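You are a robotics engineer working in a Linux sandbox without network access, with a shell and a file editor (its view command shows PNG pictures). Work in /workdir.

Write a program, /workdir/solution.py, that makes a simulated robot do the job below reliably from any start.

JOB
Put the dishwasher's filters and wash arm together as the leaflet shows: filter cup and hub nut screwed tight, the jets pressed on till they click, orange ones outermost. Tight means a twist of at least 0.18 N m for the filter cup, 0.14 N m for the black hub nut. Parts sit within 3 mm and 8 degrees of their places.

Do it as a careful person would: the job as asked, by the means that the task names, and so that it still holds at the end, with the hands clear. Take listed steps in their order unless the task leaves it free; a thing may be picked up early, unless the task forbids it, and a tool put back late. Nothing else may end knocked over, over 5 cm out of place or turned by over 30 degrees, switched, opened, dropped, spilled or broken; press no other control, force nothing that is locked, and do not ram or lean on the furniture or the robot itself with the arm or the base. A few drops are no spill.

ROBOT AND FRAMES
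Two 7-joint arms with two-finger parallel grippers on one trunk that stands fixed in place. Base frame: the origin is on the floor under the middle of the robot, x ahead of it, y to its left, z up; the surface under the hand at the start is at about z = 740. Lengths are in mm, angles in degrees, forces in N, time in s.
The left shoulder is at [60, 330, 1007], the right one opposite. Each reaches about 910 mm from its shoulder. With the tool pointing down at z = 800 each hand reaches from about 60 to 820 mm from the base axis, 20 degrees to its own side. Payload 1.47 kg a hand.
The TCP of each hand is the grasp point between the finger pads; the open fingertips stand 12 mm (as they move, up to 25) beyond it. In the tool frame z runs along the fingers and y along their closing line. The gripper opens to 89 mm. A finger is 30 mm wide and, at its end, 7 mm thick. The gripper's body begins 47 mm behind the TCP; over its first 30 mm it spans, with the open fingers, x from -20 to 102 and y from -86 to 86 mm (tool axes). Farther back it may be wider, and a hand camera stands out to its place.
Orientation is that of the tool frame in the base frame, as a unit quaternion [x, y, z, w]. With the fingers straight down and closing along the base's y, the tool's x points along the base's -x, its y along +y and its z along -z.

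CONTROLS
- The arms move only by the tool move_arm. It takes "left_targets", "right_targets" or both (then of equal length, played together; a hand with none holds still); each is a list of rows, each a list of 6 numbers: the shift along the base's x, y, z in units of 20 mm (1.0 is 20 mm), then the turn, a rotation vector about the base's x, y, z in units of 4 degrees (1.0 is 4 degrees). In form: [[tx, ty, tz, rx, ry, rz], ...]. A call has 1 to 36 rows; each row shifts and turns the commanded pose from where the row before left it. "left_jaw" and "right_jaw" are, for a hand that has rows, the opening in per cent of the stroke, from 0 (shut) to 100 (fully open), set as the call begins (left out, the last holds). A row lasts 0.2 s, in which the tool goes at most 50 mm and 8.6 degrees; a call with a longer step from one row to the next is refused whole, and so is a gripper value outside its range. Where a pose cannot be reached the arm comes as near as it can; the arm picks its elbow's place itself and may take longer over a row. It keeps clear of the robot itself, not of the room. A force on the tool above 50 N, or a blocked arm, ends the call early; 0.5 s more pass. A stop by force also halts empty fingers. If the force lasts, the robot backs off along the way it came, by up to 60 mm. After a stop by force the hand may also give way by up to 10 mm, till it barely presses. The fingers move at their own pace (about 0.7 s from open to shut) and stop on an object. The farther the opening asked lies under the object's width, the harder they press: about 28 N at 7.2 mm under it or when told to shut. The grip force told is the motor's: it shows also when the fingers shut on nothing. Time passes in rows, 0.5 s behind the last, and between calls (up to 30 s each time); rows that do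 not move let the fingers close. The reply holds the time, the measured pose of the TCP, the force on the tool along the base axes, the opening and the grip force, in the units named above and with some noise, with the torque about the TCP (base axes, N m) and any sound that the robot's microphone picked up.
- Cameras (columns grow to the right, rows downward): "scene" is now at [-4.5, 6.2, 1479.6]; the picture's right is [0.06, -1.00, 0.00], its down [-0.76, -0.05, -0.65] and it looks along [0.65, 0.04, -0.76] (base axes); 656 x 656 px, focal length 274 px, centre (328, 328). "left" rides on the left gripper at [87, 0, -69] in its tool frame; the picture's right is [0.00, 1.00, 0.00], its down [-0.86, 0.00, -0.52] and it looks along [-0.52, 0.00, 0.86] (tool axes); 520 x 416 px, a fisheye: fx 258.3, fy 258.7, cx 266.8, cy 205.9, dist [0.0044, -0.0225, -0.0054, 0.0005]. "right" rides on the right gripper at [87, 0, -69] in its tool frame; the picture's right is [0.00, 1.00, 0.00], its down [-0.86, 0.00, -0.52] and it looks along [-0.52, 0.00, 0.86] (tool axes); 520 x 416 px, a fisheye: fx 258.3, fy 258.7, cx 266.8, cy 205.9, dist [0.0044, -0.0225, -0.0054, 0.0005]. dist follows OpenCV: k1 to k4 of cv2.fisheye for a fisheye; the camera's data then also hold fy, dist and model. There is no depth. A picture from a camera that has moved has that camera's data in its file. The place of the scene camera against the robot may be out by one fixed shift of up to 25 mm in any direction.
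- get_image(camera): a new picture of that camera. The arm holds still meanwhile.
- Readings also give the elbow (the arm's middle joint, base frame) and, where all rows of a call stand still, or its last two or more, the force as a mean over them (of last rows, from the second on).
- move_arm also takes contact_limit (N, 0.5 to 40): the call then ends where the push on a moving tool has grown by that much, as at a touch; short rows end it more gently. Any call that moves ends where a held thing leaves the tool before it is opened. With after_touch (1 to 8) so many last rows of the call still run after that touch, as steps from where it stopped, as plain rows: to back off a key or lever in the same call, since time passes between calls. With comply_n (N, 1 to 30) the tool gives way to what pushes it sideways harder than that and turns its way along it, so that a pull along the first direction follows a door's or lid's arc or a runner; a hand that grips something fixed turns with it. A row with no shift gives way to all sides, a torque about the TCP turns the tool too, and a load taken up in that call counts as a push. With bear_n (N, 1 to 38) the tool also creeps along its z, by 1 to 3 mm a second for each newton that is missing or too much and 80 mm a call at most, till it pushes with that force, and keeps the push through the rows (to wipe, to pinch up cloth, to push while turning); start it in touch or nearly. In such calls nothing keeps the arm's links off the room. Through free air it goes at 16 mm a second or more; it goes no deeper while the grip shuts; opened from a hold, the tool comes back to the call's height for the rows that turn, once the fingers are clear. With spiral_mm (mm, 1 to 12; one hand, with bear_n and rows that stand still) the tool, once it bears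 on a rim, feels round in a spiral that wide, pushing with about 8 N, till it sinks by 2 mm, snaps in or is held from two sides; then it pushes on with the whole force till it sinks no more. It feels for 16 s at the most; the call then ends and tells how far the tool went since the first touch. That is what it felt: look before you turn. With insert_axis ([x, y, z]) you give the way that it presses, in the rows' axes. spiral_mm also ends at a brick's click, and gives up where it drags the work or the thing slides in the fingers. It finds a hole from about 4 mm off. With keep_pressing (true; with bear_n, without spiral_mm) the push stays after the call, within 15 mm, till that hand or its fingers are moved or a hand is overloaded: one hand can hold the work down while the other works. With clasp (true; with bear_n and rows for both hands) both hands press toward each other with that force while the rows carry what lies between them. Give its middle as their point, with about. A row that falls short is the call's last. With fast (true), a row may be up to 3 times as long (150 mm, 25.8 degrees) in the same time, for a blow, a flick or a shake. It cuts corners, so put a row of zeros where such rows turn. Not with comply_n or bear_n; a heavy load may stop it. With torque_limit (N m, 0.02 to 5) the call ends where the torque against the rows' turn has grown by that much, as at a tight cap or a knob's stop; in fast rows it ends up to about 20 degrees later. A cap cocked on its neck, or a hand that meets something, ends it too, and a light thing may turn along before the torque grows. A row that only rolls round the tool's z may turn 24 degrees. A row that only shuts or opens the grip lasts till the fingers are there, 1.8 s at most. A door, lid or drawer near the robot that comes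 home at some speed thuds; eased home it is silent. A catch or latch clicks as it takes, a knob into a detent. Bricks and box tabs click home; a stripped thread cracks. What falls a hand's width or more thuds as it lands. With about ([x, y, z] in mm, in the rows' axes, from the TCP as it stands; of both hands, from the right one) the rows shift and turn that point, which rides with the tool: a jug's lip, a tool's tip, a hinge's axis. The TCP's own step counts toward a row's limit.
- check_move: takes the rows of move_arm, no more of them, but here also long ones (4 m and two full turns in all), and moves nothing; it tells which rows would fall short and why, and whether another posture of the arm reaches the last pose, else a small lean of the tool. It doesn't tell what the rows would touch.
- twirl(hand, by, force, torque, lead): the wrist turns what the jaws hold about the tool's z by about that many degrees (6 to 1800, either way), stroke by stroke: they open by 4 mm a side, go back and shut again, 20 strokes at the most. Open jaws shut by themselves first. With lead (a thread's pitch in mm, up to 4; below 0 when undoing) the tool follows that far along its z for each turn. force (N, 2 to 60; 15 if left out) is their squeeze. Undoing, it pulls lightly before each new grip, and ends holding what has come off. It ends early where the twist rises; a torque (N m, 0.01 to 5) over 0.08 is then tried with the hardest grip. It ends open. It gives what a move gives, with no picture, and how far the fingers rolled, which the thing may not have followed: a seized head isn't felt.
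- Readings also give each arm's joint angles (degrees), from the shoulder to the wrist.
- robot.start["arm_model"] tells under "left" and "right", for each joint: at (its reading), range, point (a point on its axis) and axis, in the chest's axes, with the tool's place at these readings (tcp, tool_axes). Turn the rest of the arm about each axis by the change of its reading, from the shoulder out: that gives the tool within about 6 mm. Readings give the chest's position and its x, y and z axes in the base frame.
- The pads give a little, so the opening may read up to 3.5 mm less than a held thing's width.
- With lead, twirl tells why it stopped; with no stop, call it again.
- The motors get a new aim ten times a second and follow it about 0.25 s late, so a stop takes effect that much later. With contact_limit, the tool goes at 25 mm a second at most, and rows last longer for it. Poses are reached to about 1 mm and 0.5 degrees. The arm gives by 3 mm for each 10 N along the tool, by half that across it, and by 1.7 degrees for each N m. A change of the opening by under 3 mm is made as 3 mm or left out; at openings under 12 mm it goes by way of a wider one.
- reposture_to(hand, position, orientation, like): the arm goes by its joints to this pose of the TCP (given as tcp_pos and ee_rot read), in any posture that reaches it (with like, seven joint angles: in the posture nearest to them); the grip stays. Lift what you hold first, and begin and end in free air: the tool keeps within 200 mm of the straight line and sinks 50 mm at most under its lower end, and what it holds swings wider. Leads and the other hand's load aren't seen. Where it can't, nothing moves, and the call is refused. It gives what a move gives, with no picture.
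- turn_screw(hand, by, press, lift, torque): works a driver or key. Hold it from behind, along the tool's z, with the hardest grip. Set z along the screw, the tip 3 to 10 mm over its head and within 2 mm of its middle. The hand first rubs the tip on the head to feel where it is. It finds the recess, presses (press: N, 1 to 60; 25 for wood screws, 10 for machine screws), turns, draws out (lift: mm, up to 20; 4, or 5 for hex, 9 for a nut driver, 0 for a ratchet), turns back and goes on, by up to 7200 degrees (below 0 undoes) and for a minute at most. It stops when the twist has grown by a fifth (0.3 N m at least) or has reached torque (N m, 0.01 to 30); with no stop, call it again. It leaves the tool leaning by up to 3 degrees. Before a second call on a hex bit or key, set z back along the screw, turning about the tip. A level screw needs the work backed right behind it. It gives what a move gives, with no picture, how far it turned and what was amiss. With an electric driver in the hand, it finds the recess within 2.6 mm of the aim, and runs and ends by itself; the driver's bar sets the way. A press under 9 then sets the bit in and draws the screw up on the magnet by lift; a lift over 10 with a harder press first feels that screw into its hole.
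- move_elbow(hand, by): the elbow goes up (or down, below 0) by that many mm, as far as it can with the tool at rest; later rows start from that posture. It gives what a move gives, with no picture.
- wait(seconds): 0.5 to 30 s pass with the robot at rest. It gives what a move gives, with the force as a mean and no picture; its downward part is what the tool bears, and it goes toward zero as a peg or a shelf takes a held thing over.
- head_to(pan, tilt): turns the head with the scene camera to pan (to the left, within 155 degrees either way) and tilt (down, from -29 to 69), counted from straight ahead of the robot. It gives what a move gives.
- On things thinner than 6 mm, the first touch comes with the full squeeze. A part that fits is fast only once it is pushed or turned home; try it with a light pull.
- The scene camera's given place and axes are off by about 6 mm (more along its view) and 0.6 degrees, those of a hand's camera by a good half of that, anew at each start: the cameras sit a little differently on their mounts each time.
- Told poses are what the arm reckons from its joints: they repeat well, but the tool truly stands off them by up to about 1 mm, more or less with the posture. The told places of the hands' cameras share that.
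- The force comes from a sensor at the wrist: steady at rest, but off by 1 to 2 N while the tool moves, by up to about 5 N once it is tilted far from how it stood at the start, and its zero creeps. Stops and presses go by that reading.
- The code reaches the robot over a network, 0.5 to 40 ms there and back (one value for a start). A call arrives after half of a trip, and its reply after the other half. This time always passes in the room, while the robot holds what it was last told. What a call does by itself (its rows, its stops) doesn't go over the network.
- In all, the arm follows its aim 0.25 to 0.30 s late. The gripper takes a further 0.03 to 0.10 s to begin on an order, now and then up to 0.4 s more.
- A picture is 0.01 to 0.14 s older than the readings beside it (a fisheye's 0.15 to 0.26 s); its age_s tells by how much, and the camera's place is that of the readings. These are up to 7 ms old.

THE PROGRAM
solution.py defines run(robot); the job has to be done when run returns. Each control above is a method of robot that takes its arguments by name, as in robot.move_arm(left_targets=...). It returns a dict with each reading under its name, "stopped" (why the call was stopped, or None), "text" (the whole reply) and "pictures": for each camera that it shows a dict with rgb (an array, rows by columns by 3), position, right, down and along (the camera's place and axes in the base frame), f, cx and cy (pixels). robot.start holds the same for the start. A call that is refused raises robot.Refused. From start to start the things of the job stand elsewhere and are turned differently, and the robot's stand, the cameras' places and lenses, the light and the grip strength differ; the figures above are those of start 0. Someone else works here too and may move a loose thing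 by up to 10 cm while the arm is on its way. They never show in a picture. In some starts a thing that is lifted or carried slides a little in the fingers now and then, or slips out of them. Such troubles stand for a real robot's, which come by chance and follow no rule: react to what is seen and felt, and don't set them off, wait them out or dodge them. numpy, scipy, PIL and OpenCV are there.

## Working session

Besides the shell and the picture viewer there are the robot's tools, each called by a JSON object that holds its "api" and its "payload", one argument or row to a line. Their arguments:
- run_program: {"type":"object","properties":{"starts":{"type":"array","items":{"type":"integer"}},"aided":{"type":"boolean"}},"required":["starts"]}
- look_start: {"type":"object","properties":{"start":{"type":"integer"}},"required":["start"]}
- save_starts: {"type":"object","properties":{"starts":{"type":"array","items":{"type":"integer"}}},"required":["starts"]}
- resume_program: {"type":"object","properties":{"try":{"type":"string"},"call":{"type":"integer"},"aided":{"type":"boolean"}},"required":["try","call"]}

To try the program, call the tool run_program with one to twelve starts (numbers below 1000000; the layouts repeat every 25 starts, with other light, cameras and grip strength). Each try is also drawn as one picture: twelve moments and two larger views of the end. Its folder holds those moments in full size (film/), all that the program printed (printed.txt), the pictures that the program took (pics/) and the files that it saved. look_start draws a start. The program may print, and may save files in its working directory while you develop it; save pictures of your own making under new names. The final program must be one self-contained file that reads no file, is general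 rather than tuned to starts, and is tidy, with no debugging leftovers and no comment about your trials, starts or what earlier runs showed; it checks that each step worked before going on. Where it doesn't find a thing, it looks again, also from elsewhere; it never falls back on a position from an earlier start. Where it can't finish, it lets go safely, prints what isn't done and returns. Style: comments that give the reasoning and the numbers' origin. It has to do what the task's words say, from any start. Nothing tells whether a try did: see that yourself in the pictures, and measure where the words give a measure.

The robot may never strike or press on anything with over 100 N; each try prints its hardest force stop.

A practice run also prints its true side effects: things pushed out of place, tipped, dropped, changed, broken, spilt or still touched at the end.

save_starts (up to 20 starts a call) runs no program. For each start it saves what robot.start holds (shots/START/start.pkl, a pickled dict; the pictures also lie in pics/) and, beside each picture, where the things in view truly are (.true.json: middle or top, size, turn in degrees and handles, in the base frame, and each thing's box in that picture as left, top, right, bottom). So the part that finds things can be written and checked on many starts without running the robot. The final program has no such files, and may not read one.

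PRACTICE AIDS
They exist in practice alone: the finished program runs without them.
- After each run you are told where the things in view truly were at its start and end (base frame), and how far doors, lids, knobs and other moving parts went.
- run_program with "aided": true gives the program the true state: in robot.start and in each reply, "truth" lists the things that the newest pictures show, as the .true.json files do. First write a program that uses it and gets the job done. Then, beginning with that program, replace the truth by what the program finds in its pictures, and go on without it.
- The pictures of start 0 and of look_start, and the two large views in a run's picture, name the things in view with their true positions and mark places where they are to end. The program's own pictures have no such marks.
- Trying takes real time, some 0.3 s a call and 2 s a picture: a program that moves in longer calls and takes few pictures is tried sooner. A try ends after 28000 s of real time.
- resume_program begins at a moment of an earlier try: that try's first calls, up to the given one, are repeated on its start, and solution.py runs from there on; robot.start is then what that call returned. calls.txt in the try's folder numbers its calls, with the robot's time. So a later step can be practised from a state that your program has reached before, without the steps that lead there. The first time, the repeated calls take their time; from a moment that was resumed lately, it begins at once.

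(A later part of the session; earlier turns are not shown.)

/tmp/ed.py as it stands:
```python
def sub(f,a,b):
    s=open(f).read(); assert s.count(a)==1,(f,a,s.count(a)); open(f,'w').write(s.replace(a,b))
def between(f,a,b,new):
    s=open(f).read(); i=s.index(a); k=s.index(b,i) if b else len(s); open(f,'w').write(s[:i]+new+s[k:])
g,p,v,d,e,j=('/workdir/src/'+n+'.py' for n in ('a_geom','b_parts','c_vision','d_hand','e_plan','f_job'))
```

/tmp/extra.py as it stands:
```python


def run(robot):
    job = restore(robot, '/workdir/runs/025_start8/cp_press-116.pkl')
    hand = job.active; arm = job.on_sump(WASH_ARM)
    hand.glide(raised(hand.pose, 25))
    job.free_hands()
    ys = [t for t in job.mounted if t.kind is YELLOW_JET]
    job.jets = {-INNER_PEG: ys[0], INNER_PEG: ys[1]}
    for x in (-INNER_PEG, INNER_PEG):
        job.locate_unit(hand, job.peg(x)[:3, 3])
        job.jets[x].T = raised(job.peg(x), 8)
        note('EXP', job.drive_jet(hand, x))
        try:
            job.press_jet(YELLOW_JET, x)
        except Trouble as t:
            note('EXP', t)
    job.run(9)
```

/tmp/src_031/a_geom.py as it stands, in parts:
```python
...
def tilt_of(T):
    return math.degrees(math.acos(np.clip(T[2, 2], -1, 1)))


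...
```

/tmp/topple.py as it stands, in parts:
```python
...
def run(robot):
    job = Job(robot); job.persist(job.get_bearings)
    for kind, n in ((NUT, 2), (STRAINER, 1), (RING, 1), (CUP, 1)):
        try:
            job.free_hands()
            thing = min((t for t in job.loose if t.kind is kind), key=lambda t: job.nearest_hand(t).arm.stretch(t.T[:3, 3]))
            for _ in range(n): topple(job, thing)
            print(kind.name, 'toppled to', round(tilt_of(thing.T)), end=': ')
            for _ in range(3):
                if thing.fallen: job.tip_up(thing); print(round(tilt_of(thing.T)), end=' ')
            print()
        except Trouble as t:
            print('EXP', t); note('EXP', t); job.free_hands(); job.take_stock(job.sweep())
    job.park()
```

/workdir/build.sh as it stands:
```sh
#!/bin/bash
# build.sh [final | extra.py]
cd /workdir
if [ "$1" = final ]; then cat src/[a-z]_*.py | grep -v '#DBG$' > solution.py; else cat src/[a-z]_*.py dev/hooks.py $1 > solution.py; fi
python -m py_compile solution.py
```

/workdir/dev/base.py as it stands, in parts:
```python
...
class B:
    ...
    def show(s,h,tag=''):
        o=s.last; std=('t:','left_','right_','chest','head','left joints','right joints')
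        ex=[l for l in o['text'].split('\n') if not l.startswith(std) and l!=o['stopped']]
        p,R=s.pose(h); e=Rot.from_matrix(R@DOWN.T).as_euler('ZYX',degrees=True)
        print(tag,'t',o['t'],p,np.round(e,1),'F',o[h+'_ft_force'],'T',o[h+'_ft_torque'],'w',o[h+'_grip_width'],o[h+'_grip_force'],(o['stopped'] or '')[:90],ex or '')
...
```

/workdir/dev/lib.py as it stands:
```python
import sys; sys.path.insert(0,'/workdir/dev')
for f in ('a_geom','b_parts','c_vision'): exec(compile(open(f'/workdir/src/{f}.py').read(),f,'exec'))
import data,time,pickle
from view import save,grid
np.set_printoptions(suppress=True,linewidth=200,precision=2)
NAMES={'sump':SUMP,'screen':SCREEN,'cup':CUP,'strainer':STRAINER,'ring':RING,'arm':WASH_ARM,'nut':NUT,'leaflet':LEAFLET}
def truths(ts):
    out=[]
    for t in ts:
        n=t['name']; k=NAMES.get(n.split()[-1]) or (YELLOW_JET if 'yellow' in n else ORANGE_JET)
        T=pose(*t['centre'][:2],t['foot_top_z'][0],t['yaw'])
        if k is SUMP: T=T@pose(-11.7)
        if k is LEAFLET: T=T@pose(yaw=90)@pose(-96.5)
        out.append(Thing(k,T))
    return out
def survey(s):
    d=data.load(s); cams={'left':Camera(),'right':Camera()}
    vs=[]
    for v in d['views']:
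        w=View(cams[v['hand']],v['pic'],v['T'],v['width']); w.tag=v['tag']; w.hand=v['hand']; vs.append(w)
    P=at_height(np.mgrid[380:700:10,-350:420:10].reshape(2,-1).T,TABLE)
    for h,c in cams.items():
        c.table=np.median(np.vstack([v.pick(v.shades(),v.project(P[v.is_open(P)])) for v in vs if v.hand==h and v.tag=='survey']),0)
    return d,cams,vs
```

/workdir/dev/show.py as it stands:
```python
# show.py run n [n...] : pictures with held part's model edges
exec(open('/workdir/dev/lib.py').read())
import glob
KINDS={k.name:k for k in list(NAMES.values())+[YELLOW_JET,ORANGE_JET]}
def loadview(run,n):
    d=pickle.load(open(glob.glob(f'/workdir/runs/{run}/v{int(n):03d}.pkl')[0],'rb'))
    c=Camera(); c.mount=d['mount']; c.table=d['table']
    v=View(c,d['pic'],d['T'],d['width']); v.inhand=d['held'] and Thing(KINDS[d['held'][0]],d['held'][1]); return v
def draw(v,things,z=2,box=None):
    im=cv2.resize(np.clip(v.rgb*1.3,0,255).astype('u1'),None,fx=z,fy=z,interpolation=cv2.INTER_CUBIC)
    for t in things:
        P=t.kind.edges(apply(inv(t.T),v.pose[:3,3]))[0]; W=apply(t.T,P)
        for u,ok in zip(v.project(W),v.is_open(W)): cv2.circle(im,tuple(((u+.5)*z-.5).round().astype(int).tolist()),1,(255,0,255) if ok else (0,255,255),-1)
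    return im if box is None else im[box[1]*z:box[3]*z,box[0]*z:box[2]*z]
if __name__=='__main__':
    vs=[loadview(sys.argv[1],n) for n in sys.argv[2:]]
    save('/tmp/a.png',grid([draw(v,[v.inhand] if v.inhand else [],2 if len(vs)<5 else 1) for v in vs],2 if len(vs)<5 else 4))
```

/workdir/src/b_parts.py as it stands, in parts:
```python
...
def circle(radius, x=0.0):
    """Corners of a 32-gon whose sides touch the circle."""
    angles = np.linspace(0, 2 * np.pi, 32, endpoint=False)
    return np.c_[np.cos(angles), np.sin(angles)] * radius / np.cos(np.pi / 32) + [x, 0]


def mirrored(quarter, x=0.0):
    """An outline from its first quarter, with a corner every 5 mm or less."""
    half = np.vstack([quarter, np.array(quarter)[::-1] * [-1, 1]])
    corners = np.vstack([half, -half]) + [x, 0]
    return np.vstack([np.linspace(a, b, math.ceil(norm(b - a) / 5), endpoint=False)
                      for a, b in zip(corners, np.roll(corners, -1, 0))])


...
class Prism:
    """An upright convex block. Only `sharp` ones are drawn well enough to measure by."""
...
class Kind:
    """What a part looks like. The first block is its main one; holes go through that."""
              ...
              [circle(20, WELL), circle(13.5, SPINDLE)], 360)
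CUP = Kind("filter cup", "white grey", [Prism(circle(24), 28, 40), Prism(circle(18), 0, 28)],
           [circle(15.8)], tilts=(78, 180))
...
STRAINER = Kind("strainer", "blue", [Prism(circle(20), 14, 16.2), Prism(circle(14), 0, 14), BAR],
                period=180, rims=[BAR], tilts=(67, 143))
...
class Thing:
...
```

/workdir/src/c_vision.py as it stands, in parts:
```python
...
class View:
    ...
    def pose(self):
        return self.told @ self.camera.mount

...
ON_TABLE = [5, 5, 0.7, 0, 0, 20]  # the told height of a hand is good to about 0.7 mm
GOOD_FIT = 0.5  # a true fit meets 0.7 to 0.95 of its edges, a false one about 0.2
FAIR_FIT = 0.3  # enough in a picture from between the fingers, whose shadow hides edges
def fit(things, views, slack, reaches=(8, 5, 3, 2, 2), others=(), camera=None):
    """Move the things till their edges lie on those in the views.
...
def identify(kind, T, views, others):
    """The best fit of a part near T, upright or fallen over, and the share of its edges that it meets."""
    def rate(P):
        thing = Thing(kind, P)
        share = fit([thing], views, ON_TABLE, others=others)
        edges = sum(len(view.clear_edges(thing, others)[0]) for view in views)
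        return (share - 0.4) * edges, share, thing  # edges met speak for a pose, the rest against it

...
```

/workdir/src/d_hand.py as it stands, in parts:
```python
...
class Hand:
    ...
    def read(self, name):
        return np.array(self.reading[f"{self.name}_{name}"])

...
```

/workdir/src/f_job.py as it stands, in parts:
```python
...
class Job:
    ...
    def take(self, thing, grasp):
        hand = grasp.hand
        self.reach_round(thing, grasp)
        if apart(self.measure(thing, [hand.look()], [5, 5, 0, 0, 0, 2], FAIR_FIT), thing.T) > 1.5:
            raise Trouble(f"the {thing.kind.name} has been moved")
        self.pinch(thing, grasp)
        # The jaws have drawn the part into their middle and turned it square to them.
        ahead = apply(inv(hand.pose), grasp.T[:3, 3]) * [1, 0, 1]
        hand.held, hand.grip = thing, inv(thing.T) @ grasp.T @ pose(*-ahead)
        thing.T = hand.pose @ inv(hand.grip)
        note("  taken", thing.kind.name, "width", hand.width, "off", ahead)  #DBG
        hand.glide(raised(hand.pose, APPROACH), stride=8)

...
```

View /tmp/a.png

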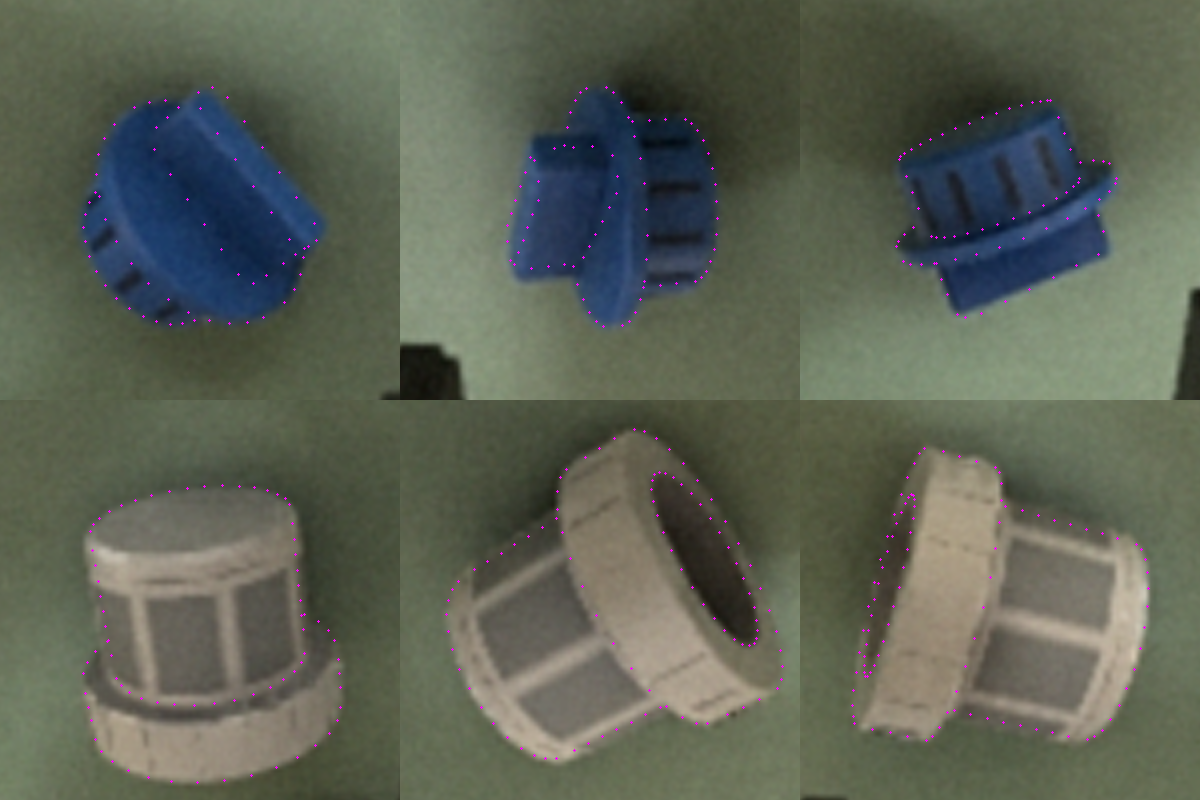

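```bash
cd /workdir; cat > /tmp/s.py <<'E'
__name__='x'
exec(open('/workdir/dev/show.py').read())
V=lambda r,ns:[loadview(r,n) for n in ns]
def strainer(p):
    B=Prism(mirrored([(p[5], p[6])]), p[1], p[7])
    return Kind("strainer", "blue", [Prism(circle(p[0]), p[2], p[1]), Prism(circle(p[3]), p[4], p[2]), B], period=180, rims=[B], tilts=(67, 143))
def cup(p): return Kind("filter cup", "white grey", [Prism(circle(p[0]), p[1], p[5]), Prism(circle(p[2]), p[3], p[1])],[circle(p[4])], tilts=(78, 180))
for mk,k,p,sets in ((strainer,STRAINER,[20,16.2,14,14,0,14.5,3.7,28.7],(((59,60,61),(479,297)),((62,63,64),(479,297)),((55,56,57),(479,304)))),(cup,CUP,[24,28,18,0,15.8,40],(((131,132,133),(505,188)),((127,128,129),(502,160))))):
    data=[]
    for ns,c in sets:
        vs=V('033_start9',ns); s,th=identify(k,pose(*c,740),vs,[]); fit([th],vs,[5,5,1,10,10,10] if th.fallen else ON_TABLE); data.append((vs,th))
    def sc(p):
        kk=mk(p); return [fit([Thing(kk,th.T)],vs,[5,5,1,10,10,10] if th.fallen else ON_TABLE,(3,2,2)) for vs,th in data]
    print(p,np.round(sc(p),2))
    for it in range(3):
        for i in range(len(p)):
            p=max(([*p[:i],p[i]+dd,*p[i+1:]] for dd in (0,-.3,.3,-.7,.7)),key=lambda q:sum(sc(q)))
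    print(np.round(p,1),np.round(sc(p),2),[round(tilt_of(th.T),1) for _,th in data])
E
python /tmp/s.py
```

```text
[20, 16.2, 14, 14, 0, 14.5, 3.7, 28.7] [0.72 0.78 0.89]
[20.  16.5 14.  14.   0.  14.5  3.7 28.7] [0.71 0.79 0.91] [68.8, 68.6, 0.0]
[24, 28, 18, 0, 15.8, 40] [0.68 0.85]
[24.  28.3 19.   1.  15.5 40. ] [0.76 0.89] [79.5, 0.0]
```

```bash
cd /workdir; cat > /tmp/e.py <<'E'
exec(open('/tmp/ed.py').read())
sub(v,'''        share = fit([thing], views, ON_TABLE, others=others)
        edges''','''        share = fit([thing], views, ON_SIDE if abs(P[2, 2]) < 0.99 else ON_TABLE, others=others)
        edges''')
sub(v,'''GOOD_FIT = 0.5''','''ON_SIDE = [5, 5, 0.7, 10, 10, 20]  # a part that lies on its side can roll
GOOD_FIT = 0.5''')
sub(p,'tilts=(78, 180)','tilts=(79, 180)'); sub(p,'tilts=(67, 143)','tilts=(68, 143)'); sub(p,'Prism(circle(18), 0, 28)','Prism(circle(18.5), 0.5, 28)')
E
python /tmp/e.py; sed -i 's/((NUT, 2), (STRAINER, 1), (RING, 1), (CUP, 1))/((NUT, 2), (STRAINER, 2), (CUP, 2))/' /tmp/topple.py; ./build.sh /tmp/topple.py
```

```text
(no output)
```

{"api": "run_program", "payload": {
  "starts": [9]
}}

```text
start 9: the program ran to its end; ended at 831 s after 661 calls; force stops 0; side effects: none; picture: runs/034_start9/film.png
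truly, at the start (base frame, mm): dishwasher sump middle [742.0, 103.0, 796.0], turned -31.0 degrees; steel filter screen middle [754.0, 354.0, 750.0], turned 157.0 degrees; blue strainer middle [479.0, 304.0, 754.0], turned 161.0 degrees; green bearing ring middle [567.0, 357.0, 744.0], turned 76.0 degrees; white wash arm middle [682.0, -202.0, 751.0], turned 80.0 degrees; filter cup middle [502.0, 160.0, 760.0], turned 77.0 degrees; black hub nut middle [568.0, 87.0, 749.0], turned 16.0 degrees; yellow jet middle [567.0, 34.0, 747.0], turned 50.0 degrees; yellow jet middle [588.0, -73.0, 747.0], turned -121.0 degrees; orange jet middle [778.0, -166.0, 747.0], turned 32.0 degrees; orange jet middle [489.0, -98.0, 747.0], turned 177.0 degrees
truly, at the end (base frame, mm): dishwasher sump middle [742.0, 103.0, 796.0], turned -31.0 degrees; steel filter screen middle [754.0, 354.0, 750.0], turned 157.0 degrees; blue strainer middle [466.0, 262.0, 755.0], turned -46.0 degrees; green bearing ring middle [567.0, 357.0, 744.0], turned 76.0 degrees; white wash arm middle [682.0, -202.0, 751.0], turned 80.0 degrees; filter cup middle [458.0, 181.0, 760.0], turned -178.0 degrees; black hub nut middle [568.0, 108.0, 749.0], turned 149.0 degrees; yellow jet middle [567.0, 34.0, 747.0], turned 50.0 degrees; yellow jet middle [588.0, -73.0, 747.0], turned -121.0 degrees; orange jet middle [778.0, -166.0, 747.0], turned 32.0 degrees; orange jet middle [489.0, -98.0, 747.0], turned 177.0 degrees
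hub nut toppled to 0: 
strainer toppled to 142: 69 0 
filter cup toppled to 180: EXP the filter cup has been moved
```

```bash
cd /workdir; grep -v "calibrated\|stock\|carried" runs/034_start9/log.txt | cut -c1-110
```

```text
 185.7   locate hub nut (567.9,87.2,739.9;6.3) tilt 0.00 moved 0.57
 185.7 TOPPLE hub nut left (565.9,100.9,774.9;-83.7)
 191.0   measure hub nut 1 0.75 (568.1,86.5,739.9;6.4) change [ 0.18 -0.72  0.   -0.    0.    0.06]
 193.2   taken hub nut width 32.00 off [-0.04  0.    0.26]
 227.3   locate hub nut (566.0,102.6,756.4;96.2) tilt 93.14 moved 22.36
 238.2   locate hub nut (565.6,102.2,756.1;93.8) tilt 93.22 moved 0.62
 238.2 TOPPLE hub nut left (565.9,100.9,766.8;-116.2)
 246.4   measure hub nut 1 0.39 (565.5,103.1,756.1;95.6) change [-0.07  0.93  0.    0.    0.    1.76]
 248.4   taken hub nut width 32.40 off [ 0.11 -0.    0.27]
 283.2   locate hub nut (567.8,107.9,739.6;-9.7) tilt 0.00 moved 5.01
 294.2   locate strainer (479.0,303.8,739.8;161.0) tilt 0.00 moved 0.37
 294.2 TOPPLE strainer left (470.1,305.1,773.2;71.0)
 302.8   measure strainer 1 0.82 (479.5,303.9,739.8;160.5) change [ 0.48  0.11 -0.   -0.    0.   -0.48]
 305.0   taken strainer width 39.60 off [-0.2  -0.    0.52]
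 334.4   locate strainer (460.9,283.1,753.8;110.3) tilt 69.26 moved 1.73
 344.6   locate strainer (461.0,283.0,753.8;110.6) tilt 68.94 moved 0.12
 344.6 TOPPLE strainer left (470.1,285.1,770.1;50.6)
 350.6   measure strainer 1 0.79 (461.2,283.8,753.8;110.7) change [ 0.22  0.77 -0.   -0.    0.    0.1 ]
 352.6   taken strainer width 39.60 off [ 0.11 -0.    0.37]
 383.0   locate strainer (466.7,269.9,765.3;-17.9) tilt 141.79 moved 8.31
 394.0   locate strainer (466.9,270.0,765.1;-16.7) tilt 142.64 moved 0.22
 394.0 tip up strainer left 142.64 (466.9,270.0,765.1;-16.7) to (470.1,265.1,774.1;43.3)
 403.0   measure strainer 1 0.77 (466.6,269.4,765.1;-16.9) change [-0.3  -0.59 -0.   -0.    0.   -0.26]
 405.6   taken strainer width 39.60 off [-0.09 -0.   -0.18]
 441.7   locate strainer (471.2,269.9,754.0;-26.6) tilt 69.16 moved 2.97
 452.9   locate strainer (471.2,270.1,754.1;-26.8) tilt 69.71 moved 0.25
 452.9 tip up strainer left 69.71 (471.2,270.1,754.1;-26.8) to (470.1,265.1,767.2;33.2)
 458.7   measure strainer 1 0.85 (471.3,270.4,754.1;-27.0) change [ 0.12  0.25 -0.   -0.   -0.   -0.19]
 461.4   taken strainer width 39.10 off [-0.02 -0.    0.45]
 492.9   locate strainer (465.7,262.4,739.8;-45.7) tilt 0.00 moved 0.38
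 503.6   locate filter cup (502.0,159.4,740.0;17.8) tilt 0.00 moved 0.43
 503.6 TOPPLE filter cup left (494.1,169.1,781.1;17.8)
 511.0   measure filter cup 1 0.69 (501.6,159.2,740.0;18.0) change [-0.39 -0.19 -0.    0.   -0.    0.18]
 514.0   taken filter cup width 46.70 off [ 0.14 -0.    0.5 ]
 547.5   locate filter cup (454.9,159.0,758.6;17.4) tilt 80.06 moved 2.41
 558.0   locate filter cup (454.7,159.3,758.6;15.9) tilt 80.19 moved 0.38
 558.0 TOPPLE filter cup left (454.1,169.1,769.7;-104.1)
 563.1   measure filter cup 1 0.75 (455.8,159.1,758.6;16.5) change [ 1.1  -0.15 -0.   -0.    0.    0.62]
 565.6   taken filter cup width 46.50 off [0.   0.   0.14]
 607.1   locate filter cup (457.6,180.4,780.0;-1.2) tilt 180.00 moved 11.87
 617.5   locate filter cup (457.7,180.6,779.8;1.1) tilt 180.00 moved 0.24
 617.5 tip up filter cup left 180.00 (457.7,180.6,779.8;1.1) to (454.1,189.1,782.4;61.1)
 625.6   measure filter cup 1 0.59 (456.4,181.5,779.8;1.2) change [-1.29  0.94  0.    0.   -0.    0.04]
 625.6 EXP the filter cup has been moved
```

```bash
cd /workdir; sed -i 's/FAIR_FIT), thing.T) > 1.5/FAIR_FIT), thing.T) > 2.5/' src/f_job.py; ./build.sh
```

```text
(no output)
```

{"api": "run_program", "payload": {
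  "starts": [0,4,3,14]
}}

```text
start 0: the program ran to its end; ended at 1515 s after 1132 calls; force stops 0; side effects: none; picture: runs/035_start0/film.png
truly, at the start (base frame, mm): dishwasher sump middle [713.0, 226.0, 796.0], turned -43.0 degrees; steel filter screen middle [521.0, 57.0, 750.0], turned 90.0 degrees; blue strainer middle [523.0, 276.0, 754.0], turned -102.0 degrees; green bearing ring middle [718.0, 418.0, 744.0], turned 93.0 degrees; white wash arm middle [730.0, -116.0, 751.0], turned 75.0 degrees; filter cup middle [652.0, 430.0, 760.0], turned -138.0 degrees; black hub nut middle [715.0, -399.0, 749.0], turned 3.0 degrees; yellow jet middle [592.0, -76.0, 747.0], turned 127.0 degrees; yellow jet middle [633.0, 2.0, 747.0], turned -44.0 degrees; orange jet middle [593.0, -171.0, 747.0], turned -9.0 degrees; orange jet middle [615.0, -257.0, 747.0], turned 164.0 degrees
truly, at the end (base frame, mm): dishwasher sump middle [685.0, 253.0, 796.0], turned 76.0 degrees; steel filter screen middle [682.0, 241.0, 790.0], turned 76.0 degrees; blue strainer middle [673.0, 205.0, 794.0], turned -103.0 degrees; white wash arm middle [685.0, 256.0, 834.0], turned 66.0 degrees; filter cup middle [673.0, 206.0, 774.0], turned -108.0 degrees; black hub nut middle [686.0, 256.0, 848.0], turned 56.0 degrees; yellow jet middle [683.0, 390.0, 749.0], turned 89.0 degrees; orange jet middle [593.0, -171.0, 747.0], turned -9.0 degrees; orange jet middle [615.0, -257.0, 747.0], turned 164.0 degrees
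Trying again: the screen is not where it was.
Trying again: the yellow jet sits askew in the fingers.
Trying again: the left hand cannot take the yellow jet where it is.
Trying again: the left hand cannot take the yellow jet where it is.
Trying again: the left hand has no clear way to [635. 367. 840.].
Trying again: the left hand has no clear way to [621. 383. 840.].
Trying again: the left hand cannot take the yellow jet where it is.
Trying again: the left hand cannot take the yellow jet where it is.
Trying again: the left hand cannot take the yellow jet where it is.
Giving up, as it went wrong too often. Still to do: press on the second yellow jet, press on the first orange jet, press on the second orange jet, turn the wash arm along the sump.

start 4: the program ran to its end; ended at 1553 s after 1154 calls; force stops 0; side effects: none; picture: runs/035_start4/film.png
truly, at the start (base frame, mm): dishwasher sump middle [580.0, 18.0, 796.0], turned 105.0 degrees; steel filter screen middle [721.0, 312.0, 750.0], turned 94.0 degrees; blue strainer middle [484.0, 431.0, 754.0], turned -26.0 degrees; green bearing ring middle [752.0, 101.0, 744.0], turned -91.0 degrees; white wash arm middle [820.0, -283.0, 751.0], turned 105.0 degrees; filter cup middle [694.0, 479.0, 760.0], turned 60.0 degrees; black hub nut middle [613.0, -245.0, 749.0], turned 134.0 degrees; yellow jet middle [621.0, 208.0, 747.0], turned 60.0 degrees; yellow jet middle [719.0, -209.0, 747.0], turned -32.0 degrees; orange jet middle [696.0, 137.0, 747.0], turned 77.0 degrees; orange jet middle [489.0, -153.0, 747.0], turned 98.0 degrees
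truly, at the end (base frame, mm): dishwasher sump middle [580.0, 18.0, 796.0], turned 105.0 degrees; steel filter screen middle [583.0, 7.0, 790.0], turned 105.0 degrees; blue strainer middle [592.0, -29.0, 794.0], turned -74.0 degrees; white wash arm middle [578.0, 22.0, 834.0], turned -75.0 degrees; filter cup middle [592.0, -29.0, 774.0], turned 116.0 degrees; black hub nut middle [579.0, 21.0, 848.0], turned 153.0 degrees; yellow jet middle [562.0, 82.0, 844.0], turned 138.0 degrees; yellow jet middle [594.0, -38.0, 844.0], turned -178.0 degrees; orange jet middle [608.0, -90.0, 844.0], turned 80.0 degrees; orange jet middle [548.0, 134.0, 845.0], turned -65.0 degrees
The unit is put together.

start 3: the program ran to its end; ended at 2147 s after 1599 calls; force stops 0; side effects: none; picture: runs/035_start3/film.png
truly, at the start (base frame, mm): dishwasher sump middle [713.0, -43.0, 796.0], turned -78.0 degrees; steel filter screen middle [595.0, 235.0, 750.0], turned 110.0 degrees; blue strainer middle [706.0, 478.0, 754.0], turned -127.0 degrees; green bearing ring middle [525.0, 118.0, 744.0], turned -4.0 degrees; white wash arm middle [849.0, -327.0, 751.0], turned -50.0 degrees; filter cup middle [586.0, 429.0, 760.0], turned -157.0 degrees; black hub nut middle [596.0, -157.0, 749.0], turned 170.0 degrees; yellow jet middle [551.0, -358.0, 747.0], turned 136.0 degrees; yellow jet middle [672.0, 115.0, 747.0], turned -54.0 degrees; orange jet middle [417.0, -62.0, 747.0], turned -123.0 degrees; orange jet middle [504.0, -223.0, 747.0], turned 56.0 degrees
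truly, at the end (base frame, mm): dishwasher sump middle [601.0, -19.0, 796.0], turned -47.0 degrees; steel filter screen middle [593.0, -10.0, 790.0], turned -47.0 degrees; blue strainer middle [568.0, 16.0, 794.0], turned 133.0 degrees; green bearing ring middle [525.0, 118.0, 744.0], turned -4.0 degrees; white wash arm middle [849.0, -327.0, 751.0], turned -50.0 degrees; filter cup middle [568.0, 16.0, 774.0], turned 34.0 degrees; black hub nut middle [596.0, -157.0, 749.0], turned 170.0 degrees; yellow jet middle [551.0, -358.0, 747.0], turned 136.0 degrees; yellow jet middle [672.0, 115.0, 747.0], turned -54.0 degrees; orange jet middle [417.0, -62.0, 747.0], turned -123.0 degrees; orange jet middle [504.0, -223.0, 747.0], turned 56.0 degrees
Trying again: the sump is not where it was.
Trying again: no bearing ring is to be seen.
Trying again: no bearing ring is to be seen.
Trying again: no bearing ring is to be seen.
Trying again: no bearing ring is to be seen.
Trying again: no bearing ring is to be seen.
Trying again: no bearing ring is to be seen.
Trying again: no bearing ring is to be seen.
Trying again: no bearing ring is to be seen.
Giving up, as it went wrong too often. Still to do: mount the bearing ring, mount the wash arm, mount the hub nut, press on the first yellow jet, press on the second yellow jet, press on the first orange jet, press on the second orange jet, turn the wash arm along the sump.

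start 14: the program ran to its end; ended at 1496 s after 1140 calls; force stops 0; side effects: none; picture: runs/035_start14/film.png
truly, at the start (base frame, mm): dishwasher sump middle [454.0, -38.0, 796.0], turned 5.0 degrees; steel filter screen middle [470.0, 248.0, 750.0], turned -90.0 degrees; blue strainer middle [698.0, 375.0, 754.0], turned 71.0 degrees; green bearing ring middle [726.0, 66.0, 744.0], turned -53.0 degrees; white wash arm middle [700.0, -184.0, 751.0], turned -104.0 degrees; filter cup middle [715.0, 143.0, 760.0], turned -109.0 degrees; black hub nut middle [464.0, -379.0, 749.0], turned 65.0 degrees; yellow jet middle [613.0, -239.0, 747.0], turned -25.0 degrees; yellow jet middle [577.0, -74.0, 747.0], turned 171.0 degrees; orange jet middle [564.0, -452.0, 747.0], turned 127.0 degrees; orange jet middle [470.0, -330.0, 747.0], turned 80.0 degrees
truly, at the end (base frame, mm): dishwasher sump middle [465.0, -18.0, 796.0], turned 36.0 degrees; steel filter screen middle [456.0, -25.0, 790.0], turned 36.0 degrees; blue strainer middle [426.0, -46.0, 794.0], turned 39.0 degrees; white wash arm middle [468.0, -16.0, 834.0], turned -143.0 degrees; filter cup middle [426.0, -46.0, 774.0], turned -84.0 degrees; black hub nut middle [468.0, -16.0, 848.0], turned -168.0 degrees; yellow jet middle [518.0, 22.0, 844.0], turned -72.0 degrees; yellow jet middle [419.0, -53.0, 844.0], turned 86.0 degrees; orange jet middle [561.0, 54.0, 845.0], turned 106.0 degrees; orange jet middle [376.0, -86.0, 845.0], turned -125.0 degrees
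Trying again: the bearing ring is no longer in the fingers.
The unit is put together.
```

```bash
cd /workdir; sed -n '/CHECKPOINT 8/,$p' runs/035_start0/log.txt | grep -v "carried\|  sump\|measure screen\|CHECKPOINT" | cut -c1-150 | head -50; echo; grep "stock\|TROUBLE" runs/035_start3/log.txt | head -5 | sed 's/stock.*missing/missing/'; grep -h "inhand" runs/035_start*/log.txt | awk '{printf "%s/%s ", $(NF>0?3:3), $0 ~ /x/ ? "" : ""}' >/dev/null; for s in 0 4 3 14; do grep -o "slid [0-9.]*" runs/035_start$s/log.txt | tr -d 'slid' | tr -d '\n'; echo; grep -c "  seated" runs/035_start$s/log.txt; done
```

```text
1029.6 fetch yellow jet left turn 0
1041.6   arm (685.5,255.8,822.9;76.2) [-0.1  -0.45 -0.12  0.   -0.    0.14]
1053.0   locate yellow jet (632.5,1.8,740.0;-10.4) tilt 0.00 moved 0.25
1062.2   measure yellow jet 1 1.00 (632.2,2.1,740.0;34.6) change [-0.25  0.31 -0.    0.    0.    0.01]
1064.2   taken yellow jet width 17.60 off [ 0.15 -0.   -0.33]
1074.2   inhand yellow jet 0.79 slid 0.80 [-0.6   0.31  0.35  0.18 -0.42  0.07]
1074.2   base wash arm 0.92
1086.2   rock 5 [-0.5 -0.5  3.1]
1093.0   proud -0.33 [-0.5 -0.3  9.5] off [0.4  0.05 0.3 ]
1115.0   arm (685.8,256.2,823.4;76.5) [ 0.3   0.35  0.41  0.   -0.    0.48]
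1115.0   jet [-0.33  0.11  3.24  1.21 -0.63 -0.  ]
1136.8   rock 7 [-0.5 -0.4  2.9]
1151.6 HEARD snap
1166.8   arm (685.8,256.2,823.3;76.0) [-0.06  0.39 -0.29  0.   -0.   -0.52]
1166.8   jet [ 0.03 -0.05 -0.45 -0.06 -1.07  0.  ]
1166.8   measure yellow jet 3 0.90 (670.8,196.1,836.7;75.9) change [-0.14 -0.05 -0.67 -0.82  0.35 -0.11]
1166.8   CHECK yellow jet [-0.08  0.12 -0.67  0.15  0.88 -0.11]
1166.8 fetch yellow jet left turn 0
1177.4   arm (685.6,256.6,822.9;76.1) [ 0.06  0.85 -0.43  0.   -0.   -0.08]
1190.1   locate yellow jet (591.3,-75.7,740.0;9.9) tilt 0.00 moved 0.88
1199.3   measure yellow jet 1 0.97 (591.0,-75.1,740.0;25.0) change [-0.24  0.54 -0.   -0.    0.    0.11]
1201.3   taken yellow jet width 17.60 off [ 0.52 -0.    0.25]
1216.7   inhand yellow jet 0.18 slid 7.47 [ 6.1  -1.53  3.9  -0.05 -0.21  0.  ]
1216.7 TROUBLE the yellow jet sits askew in the fingers
1256.5   arm (685.7,256.7,823.3;76.0) [-0.17 -0.5   0.36  0.   -0.   -0.03]
1256.5 fetch yellow jet left turn 0
1266.8   arm (685.8,256.8,822.8;76.0) [ 0.13  0.51 -0.23  0.   -0.   -0.03]
1278.5   locate yellow jet (647.6,372.3,749.4;-70.1) tilt 89.64 moved 17.30
1289.5   locate yellow jet (647.3,372.9,750.2;-70.1) tilt 97.49 moved 0.64
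1289.5 tip up yellow jet left 97.49 (647.3,372.9,750.2;-70.1) to (650.8,408.8,767.2;79.9)
1289.5 TROUBLE the left hand cannot take the yellow jet where it is
1301.6   arm (685.7,256.7,823.2;76.0) [-0.04 -0.35  0.43  0.   -0.   -0.01]
1313.0   locate yellow jet (647.2,372.1,748.9;-68.4) tilt 89.62 moved 0.80
1313.0 tip up yellow jet left 89.62 (647.2,372.1,748.9;-68.4) to (650.8,368.8,766.8;171.6)
1313.0 TROUBLE the left hand cannot take the yellow jet where it is
1324.7   arm (685.6,256.7,823.3;76.0) [-0.06 -0.04 -0.01  0.   -0.    0.07]
1337.6   locate yellow jet (652.8,360.1,749.1;117.3) tilt 77.27 moved 13.17
1337.6 tip up yellow jet left 77.27 (652.8,360.1,749.1;117.3) to (650.8,368.8,765.3;177.3)
1343.6   measure yellow jet 1 0.70 (652.1,361.0,749.1;118.3) change [-0.74  0.91  0.   -0.   -0.    0.93]
1345.5   taken yellow jet width 18.00 off [0.03 0.   0.48]
1366.0 TROUBLE the left hand has no clear way to [635. 367. 840.]
1383.1   arm (685.6,256.6,822.8;76.0) [ 0.05  0.07 -0.28  0.   -0.   -0.01]
1394.8   locate yellow jet (665.9,367.5,755.1;6.3) tilt 180.00 moved 1.78
1406.0   locate yellow jet (665.8,367.6,755.1;-0.2) tilt 180.00 moved 0.13
1406.0 tip up yellow jet left 180.00 (665.8,367.6,755.1;-0.2) to (670.8,388.8,768.7;179.8)
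1411.9   measure yellow jet 1 0.76 (666.5,367.4,755.1;-0.1) change [ 0.67 -0.2  -0.   -0.   -0.    0.05]
1413.8   taken yellow jet width 17.20 off [-0.17 -0.    0.28]
1434.8 TROUBLE the left hand has no clear way to [621. 383. 840.]
1450.9   arm (685.4,256.7,823.0;66.4) [-0.15 -0.08  0.21  0.    0.   -9.71]
1464.2   locate yellow jet (675.1,390.0,748.8;-0.2) tilt 88.99 moved 5.98

 163.4 missing []
 238.5 TROUBLE the sump is not where it was
 438.7 missing ['bearing ring']
 721.4 TROUBLE no bearing ring is to be seen
 925.1 missing ['bearing ring']
 0.72 0.73 1.71 0.59 1.74 0.69 0.80 7.47
6
 1.94 6.10 4.05 0.34 1.79 0.91 1.02 1.21 0.54 1.78
12
 0.57 0.94 1.52
3
 9.44 1.07 1.84 1.15 0.87 1.42 1.55 0.60 1.66 1.84
6
```

```bash
cd /workdir; sed -n '/1201.3   taken/,/1256.5/p' runs/035_start0/trace.txt | cut -c1-150 | tail -42 | head -36; sed -n '/1345.5   taken/,/TROUBLE/p' runs/035_start0/trace.txt | cut -c1-150 | tail -8
```

```text
1213.2   > l repo [] (700.3,241.3,902.3;66.7) e[-0.9, -1.6, -0.9] F[-0.4, -0.6, 0.2] T[0.07, -0.06, 0.01] w6.4  
1214.0   > l repo [] (701.7,277.5,903.4;71.2) e[-0.3, -2.6, 0.3] F[-0.8, -1.2, 0.8] T[0.13, -0.13, 0.01] w6.4  
1214.9   > l repo [] (700.5,318.2,903.3;76.0) e[-0.1, 1.1, 0.2] F[-0.2, -0.1, 0.2] T[0.02, -0.04, 0.01] w6.4  
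1215.7   > l repo [] (700.8,316.8,893.7;76.0) e[0.2, -0.3, 0.3] F[-0.6, -0.2, 0.3] T[0.02, -0.1, 0.02] w6.4  
1215.7   carried 23 top 903.15
1216.7   > l wait [0.5] (700.6,317.0,893.6;76.0) e[-0.0, -0.1, 0.2] F[-0.6, -0.1, 0.2] T[0.01, -0.11, 0.03] w6.4  
         pic 159
1216.7   inhand yellow jet 0.18 slid 7.47 [ 6.1  -1.53  3.9  -0.05 -0.21  0.  ]
1216.7 TROUBLE the yellow jet sits askew in the fingers
1218.3   > l repo [] (700.6,316.9,895.5;76.0) e[0.0, -0.1, 0.3] F[-0.5, -0.5, 0.3] T[0.07, -0.08, 0.02] w6.4  
1219.3   > l repo [] (697.9,319.3,895.1;90.2) e[-0.2, -1.0, -0.1] F[-0.4, -0.3, 0.3] T[0.03, -0.06, 0.0] w6.4  
1220.3   > l repo [] (695.4,323.4,895.1;104.4) e[-0.2, 0.2, -0.1] F[-0.4, -0.2, 0.3] T[0.03, -0.08, 0.02] w6.4  
1221.3   > l repo [] (692.8,325.7,894.9;118.7) e[-0.1, -0.4, -0.3] F[-0.3, -0.3, 0.5] T[0.04, -0.06, 0.01] w6.4  
1222.3   > l repo [] (690.4,328.3,895.3;133.0) e[0.3, -0.6, 0.1] F[-0.2, -0.1, 0.2] T[0.02, -0.04, 0.01] w6.4  
1223.3   > l repo [] (686.7,331.2,894.9;147.1) e[-0.4, -0.6, -0.3] F[-0.5, -0.5, 0.3] T[0.08, -0.09, 0.01] w6.4  
1224.3   > l repo [] (683.7,335.0,894.7;161.5) e[-0.3, 0.4, -0.5] F[-0.4, -0.4, 0.2] T[0.05, -0.07, 0.02] w6.4  
1225.3   > l repo [] (680.6,337.1,895.1;175.6) e[-0.2, -0.3, -0.1] F[-0.2, -0.5, 0.4] T[0.06, -0.04, 0.01] w6.4  
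1226.3   > l repo [] (677.3,340.1,886.9;-170.2) e[-0.1, -0.1, -0.3] F[-0.1, -0.4, 0.2] T[0.06, -0.02, 0.02] w6.4  
1227.3   > l repo [] (673.9,342.4,886.9;-156.3) e[0.0, -0.6, -0.3] F[-0.3, -0.1, 0.0] T[0.01, -0.05, 0.02] w6.4  
1228.3   > l repo [] (669.9,345.2,886.9;-142.0) e[-0.3, -0.5, -0.3] F[-0.4, -0.4, 0.5] T[0.06, -0.07, 0.01] w6.4  
1229.4   > l repo [] (666.0,348.0,879.0;-127.8) e[-0.4, -0.4, -0.2] F[-0.3, -0.5, 0.5] T[0.07, -0.05, 0.02] w6.4  
1230.4   > l repo [] (662.5,350.5,878.8;-113.7) e[0.0, -0.6, -0.3] F[-0.6, -0.6, 0.4] T[0.09, -0.1, 0.02] w6.4  
1231.4   > l repo [] (658.6,353.3,863.4;-99.1) e[0.2, -0.4, 0.3] F[-0.5, -0.4, 0.2] T[0.06, -0.09, 0.02] w6.4  
1232.4   > l repo [] (654.3,356.0,863.4;-84.9) e[0.1, -0.3, 0.3] F[-0.1, -0.6, 0.2] T[0.08, -0.04, 0.02] w6.4  
1233.4   > l repo [] (649.6,358.9,855.0;-70.9) e[-0.3, 0.0, -0.1] F[-0.6, -0.7, 0.3] T[0.1, -0.1, 0.02] w6.4  
1234.4   > l repo [] (645.4,360.8,830.7;-56.5) e[-0.0, -0.6, -0.4] F[-0.5, -0.2, 0.3] T[0.03, -0.09, 0.02] w6.4  
1235.4   > l repo [] (640.8,363.4,831.3;-42.5) e[-0.0, -0.5, 0.2] F[-0.4, -0.5, 0.2] T[0.08, -0.06, 0.01] w6.4  
1236.4   > l repo [] (635.6,365.9,806.6;-28.2) e[-0.5, -0.4, -0.5] F[-0.5, -0.6, 0.4] T[0.08, -0.07, 0.02] w6.4  
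1237.4   > l repo [] (631.4,368.5,798.6;-14.0) e[0.1, -0.2, -0.5] F[-0.3, -0.4, 0.3] T[0.05, -0.06, 0.02] w6.4  
1237.4   carried 39 top 895.16
1240.9   > l move [4, [0.0, 0.0, -36.0, -0.0, -0.0, -0.0]] (631.3,368.2,764.0;-14.1) e[0.0, 0.0, 0.0] F[-0.5, -0.3, 0.8] T[0.04, -0.09, 0.02] w6.4 sto
1241.8   > l move [[0.0, 0.0, 0.0, 0.0, 0.0, 0.0], 20.72072072072072] (631.9,368.2,765.1;-14.1) e[0.6, 0.0, 1.1] F[-0.4, -0.8, 3.0] T[0.1, -0.09, 0.02
1243.2   > l move [[0.6, 0.0, 31.1, -0.0, -0.1, -0.0]] (631.9,368.0,795.3;-14.1) e[0.0, -0.2, 0.2] F[-0.5, -0.3, 0.1] T[0.05, -0.08, 0.01] w18.0  
1244.2   > l repo [] (632.4,368.2,880.4;-14.1) e[0.5, 0.2, 0.4] F[-0.1, -0.4, 0.6] T[0.05, -0.03, 0.01] w18.0  
1246.5   > l repo [] (685.4,256.8,919.1;-66.9) e[0.2, 1.5, -0.9] F[-0.5, -0.3, 0.3] T[0.04, -0.07, 0.01] w18.0  
1247.5   > l wait [0.5] (685.4,256.6,919.2;-66.9) e[0.2, 1.3, -0.8] F[-0.3, -0.1, 0.2] T[0.0, -0.06, 0.02] w18.0  
1359.2   > l repo [] (657.3,373.7,797.7;-179.5) e[0.8, -0.5, 0.4] F[-0.8, -0.2, 0.5] T[-0.02, -0.05, 0.04] w18.0  
1360.0   > l repo [] (651.1,369.0,796.8;177.2) e[0.3, 0.2, 0.2] F[-0.6, -0.3, 0.5] T[0.0, -0.05, 0.07] w18.0  
1360.8   > l repo [] (650.9,368.6,795.6;177.1) e[0.1, -0.2, 0.3] F[-1.1, 0.0, 0.5] T[-0.02, -0.09, 0.03] w18.0  
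1360.8   carried 26 top 880.83
1363.7   > l move [4, [0.0, 0.0, -36.0, 0.0, 0.0, 0.0]] (650.6,368.6,765.7;177.1) e[0.0, 0.0, 0.0] F[-1.0, -0.2, 1.2] T[-0.03, -0.04, 0.03] w18.0 stop
1364.6   > l move [[0.0, 0.0, 0.0, 0.0, 0.0, 0.0], 33.78378378378378] (650.6,368.7,765.8;177.2) e[0.0, 0.1, 0.1] F[-0.9, -0.2, 0.8] T[-0.01, -0.04, 0.
1366.0   > l move [[0.0, 0.1, 30.1, -0.0, 0.5, 0.1]] (650.8,368.4,795.5;177.2) e[0.2, -0.3, -0.3] F[-0.6, 0.1, 0.4] T[-0.03, -0.06, 0.02] w29.9  
1366.0 TROUBLE the left hand has no clear way to [635. 367. 840.]
```

View /workdir/runs/035_start0/film.png

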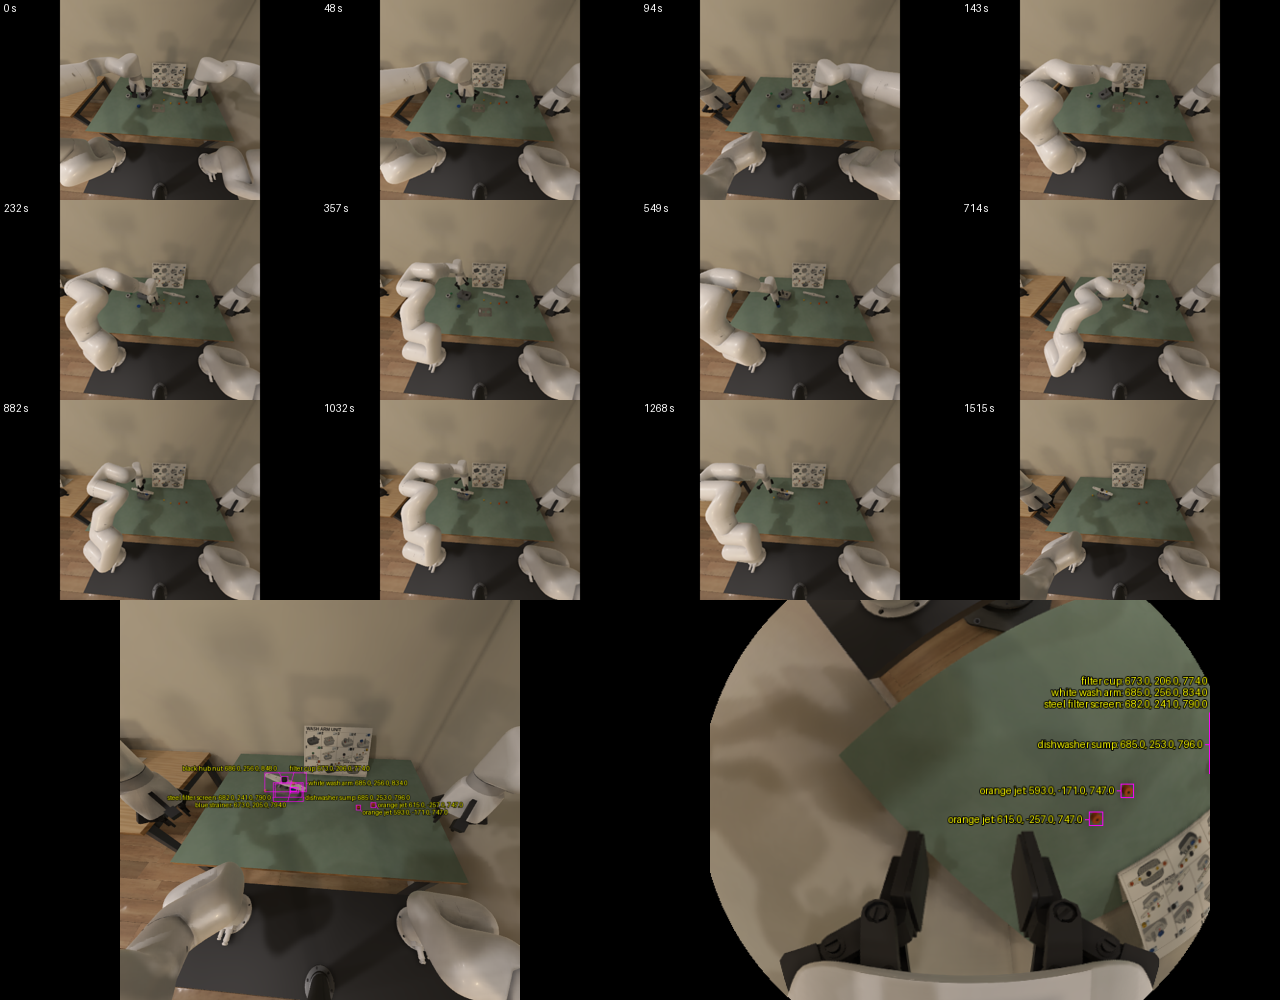

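```bash
cd /workdir; sed -n '/1201.3   taken/,/1213.2/p' runs/035_start0/trace.txt | cut -c1-60,110-250 ; sed -n '/taken bearing/,/TROUBLE/p' runs/035_start14/trace.txt | cut -c1-60,110-250 | head -20; grep "locate bearing" runs/035_start14/log.txt; grep -B6 "TROUBLE the sump" runs/035_start3/trace.txt | cut -c1-150;  grep -n "pic" runs/035_start3/trace.txt | sed -n '1,200p' | awk -F: '{print $1}' >/dev/null;  python dev/show.py 035_start0 159
```

```text
1201.3   taken yellow jet width 17.60 off [ 0.52 -0.    0.25
1202.7   > l move [[0.3, 0.6, 30.2, 0.0, -0.1, 0.1]] (591.9, 0.0] T[0.02, -0.09, 0.01] w17.6  
1204.5   > l repo [] (612.0,-44.8,799.7;29.5) e[-0.4, -1.3, 6  
1205.4   > l repo [] (630.7,-10.9,799.2;34.2) e[-0.5, -0.7,   
1206.2   > l repo [] (646.3,20.9,799.4;38.5) e[-1.6, -3.3, 0  
1207.9   > l repo [] (662.1,59.1,878.7;43.7) e[-0.3, -0.3, -  
1209.5   > l repo [] (674.7,95.6,887.3;48.2) e[-0.0, 0.3, 0.
1210.5   > l repo [] (685.3,131.3,895.4;52.9) e[0.5, -0.4, 0 
1211.4   > l repo [] (692.4,168.8,895.6;57.4) e[-0.1, 0.2, 0 
1212.4   > l repo [] (697.9,206.3,902.8;61.8) e[-0.1, 0.6, -  
1213.2   > l repo [] (700.3,241.3,902.3;66.7) e[-0.9, -1.6, 4  
 500.7   taken bearing ring width 27.30 off [-0.18 -0.   -0.
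 502.1   > l move [[-0.2, 0.1, 29.9, -0.0, 0.1, 0.1]] (724.4, 0.2] T[-0.05, -0.09, -0.02] w27.3  
 503.1   > l repo [] (724.8,66.0,795.7;16.1) e[0.4, 0.1, -0.  
 504.0   > l repo [] (713.4,53.2,796.4;22.3) e[-0.1, 0.5, 0.
 504.9   > l repo [] (701.4,40.4,796.7;28.4) e[0.0, -0.2, 0. 
 505.7   > l repo [] (688.5,30.6,796.3;34.9) e[0.4, 1.1, 0.0  
 506.8   > l repo [] (673.7,18.8,796.9;41.0) e[-0.1, -0.6, 03  
 507.6   > l repo [] (658.5,10.3,795.9;47.4) e[0.0, -0.1, -0.3  
 508.5   > l repo [] (642.6,2.4,796.9;53.7) e[0.4, -0.1, 0.6 
 509.4   > l repo [] (625.1,-3.5,796.1;59.9) e[-0.0, 0.8, -0.9  
 510.6   > l repo [] (607.6,-11.1,796.3;66.3) e[0.0, 0.0, 0.topped (left hand): the held thing left the tool; the commanded pose  
 510.6 TROUBLE the bearing ring is no longer in the fingers
 647.1   taken bearing ring width 27.30 off [ 0.01 -0.   -0.
 648.5   > r move [[-0.3, -0.0, 30.0, 0.1, 0.2, -0.1]] (616., 0.1] T[-0.01, 0.0, 0.0] w27.3  
 649.5   > r repo [] (604.0,-5.3,796.5;107.8) e[0.0, -0.3, 0
 650.4   > r repo [] (590.0,-4.1,820.2;117.0) e[0.2, -0.4, - 
 651.5   > r repo [] (575.0,-2.8,828.2;126.2) e[0.1, 0.3, -0
 652.5   > r repo [] (559.4,-3.3,844.8;135.4) e[-0.1, -0.1,  
 653.4   > r repo [] (543.2,-4.2,844.4;144.8) e[-0.5, -0.3,   
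 654.3   > r repo [] (526.9,-5.1,852.0;154.0) e[-0.5, 0.4, - 
 469.0   locate bearing ring (725.7,65.9,740.2;-6.4) tilt 0.00 moved 7.36
 486.8   locate bearing ring (725.6,66.0,740.3;1.0) tilt 0.00 moved 0.14
 635.7   locate bearing ring (617.4,-6.5,740.2;-36.1) tilt 0.00 moved 0.39
 234.4   > l wait [0.5] (584.6,-2.0,899.7;147.8) e[0.1, 0.1, -0.3] F[0.9, 0.0, -0.3] T[0.01, 0.14, 0.0] w88.8  
         pic 46
 237.5   > l repo [] (584.3,-1.8,900.0;-92.3) e[-0.2, 0.3, 0.0] F[0.6, -0.2, -0.2] T[0.03, 0.09, 0.0] w88.8  
 238.5   > l wait [0.5] (584.2,-1.8,900.0;-92.3) e[-0.3, 0.3, 0.0] F[0.4, 0.1, -0.1] T[-0.02, 0.07, 0.0] w88.8  
         pic 47
 238.5   measure sump 3 0.15 (586.6,-4.5,755.3;-46.5) change [ 2.22 -2.27  0.1  -0.    0.    1.26]
 238.5 TROUBLE the sump is not where it was
```

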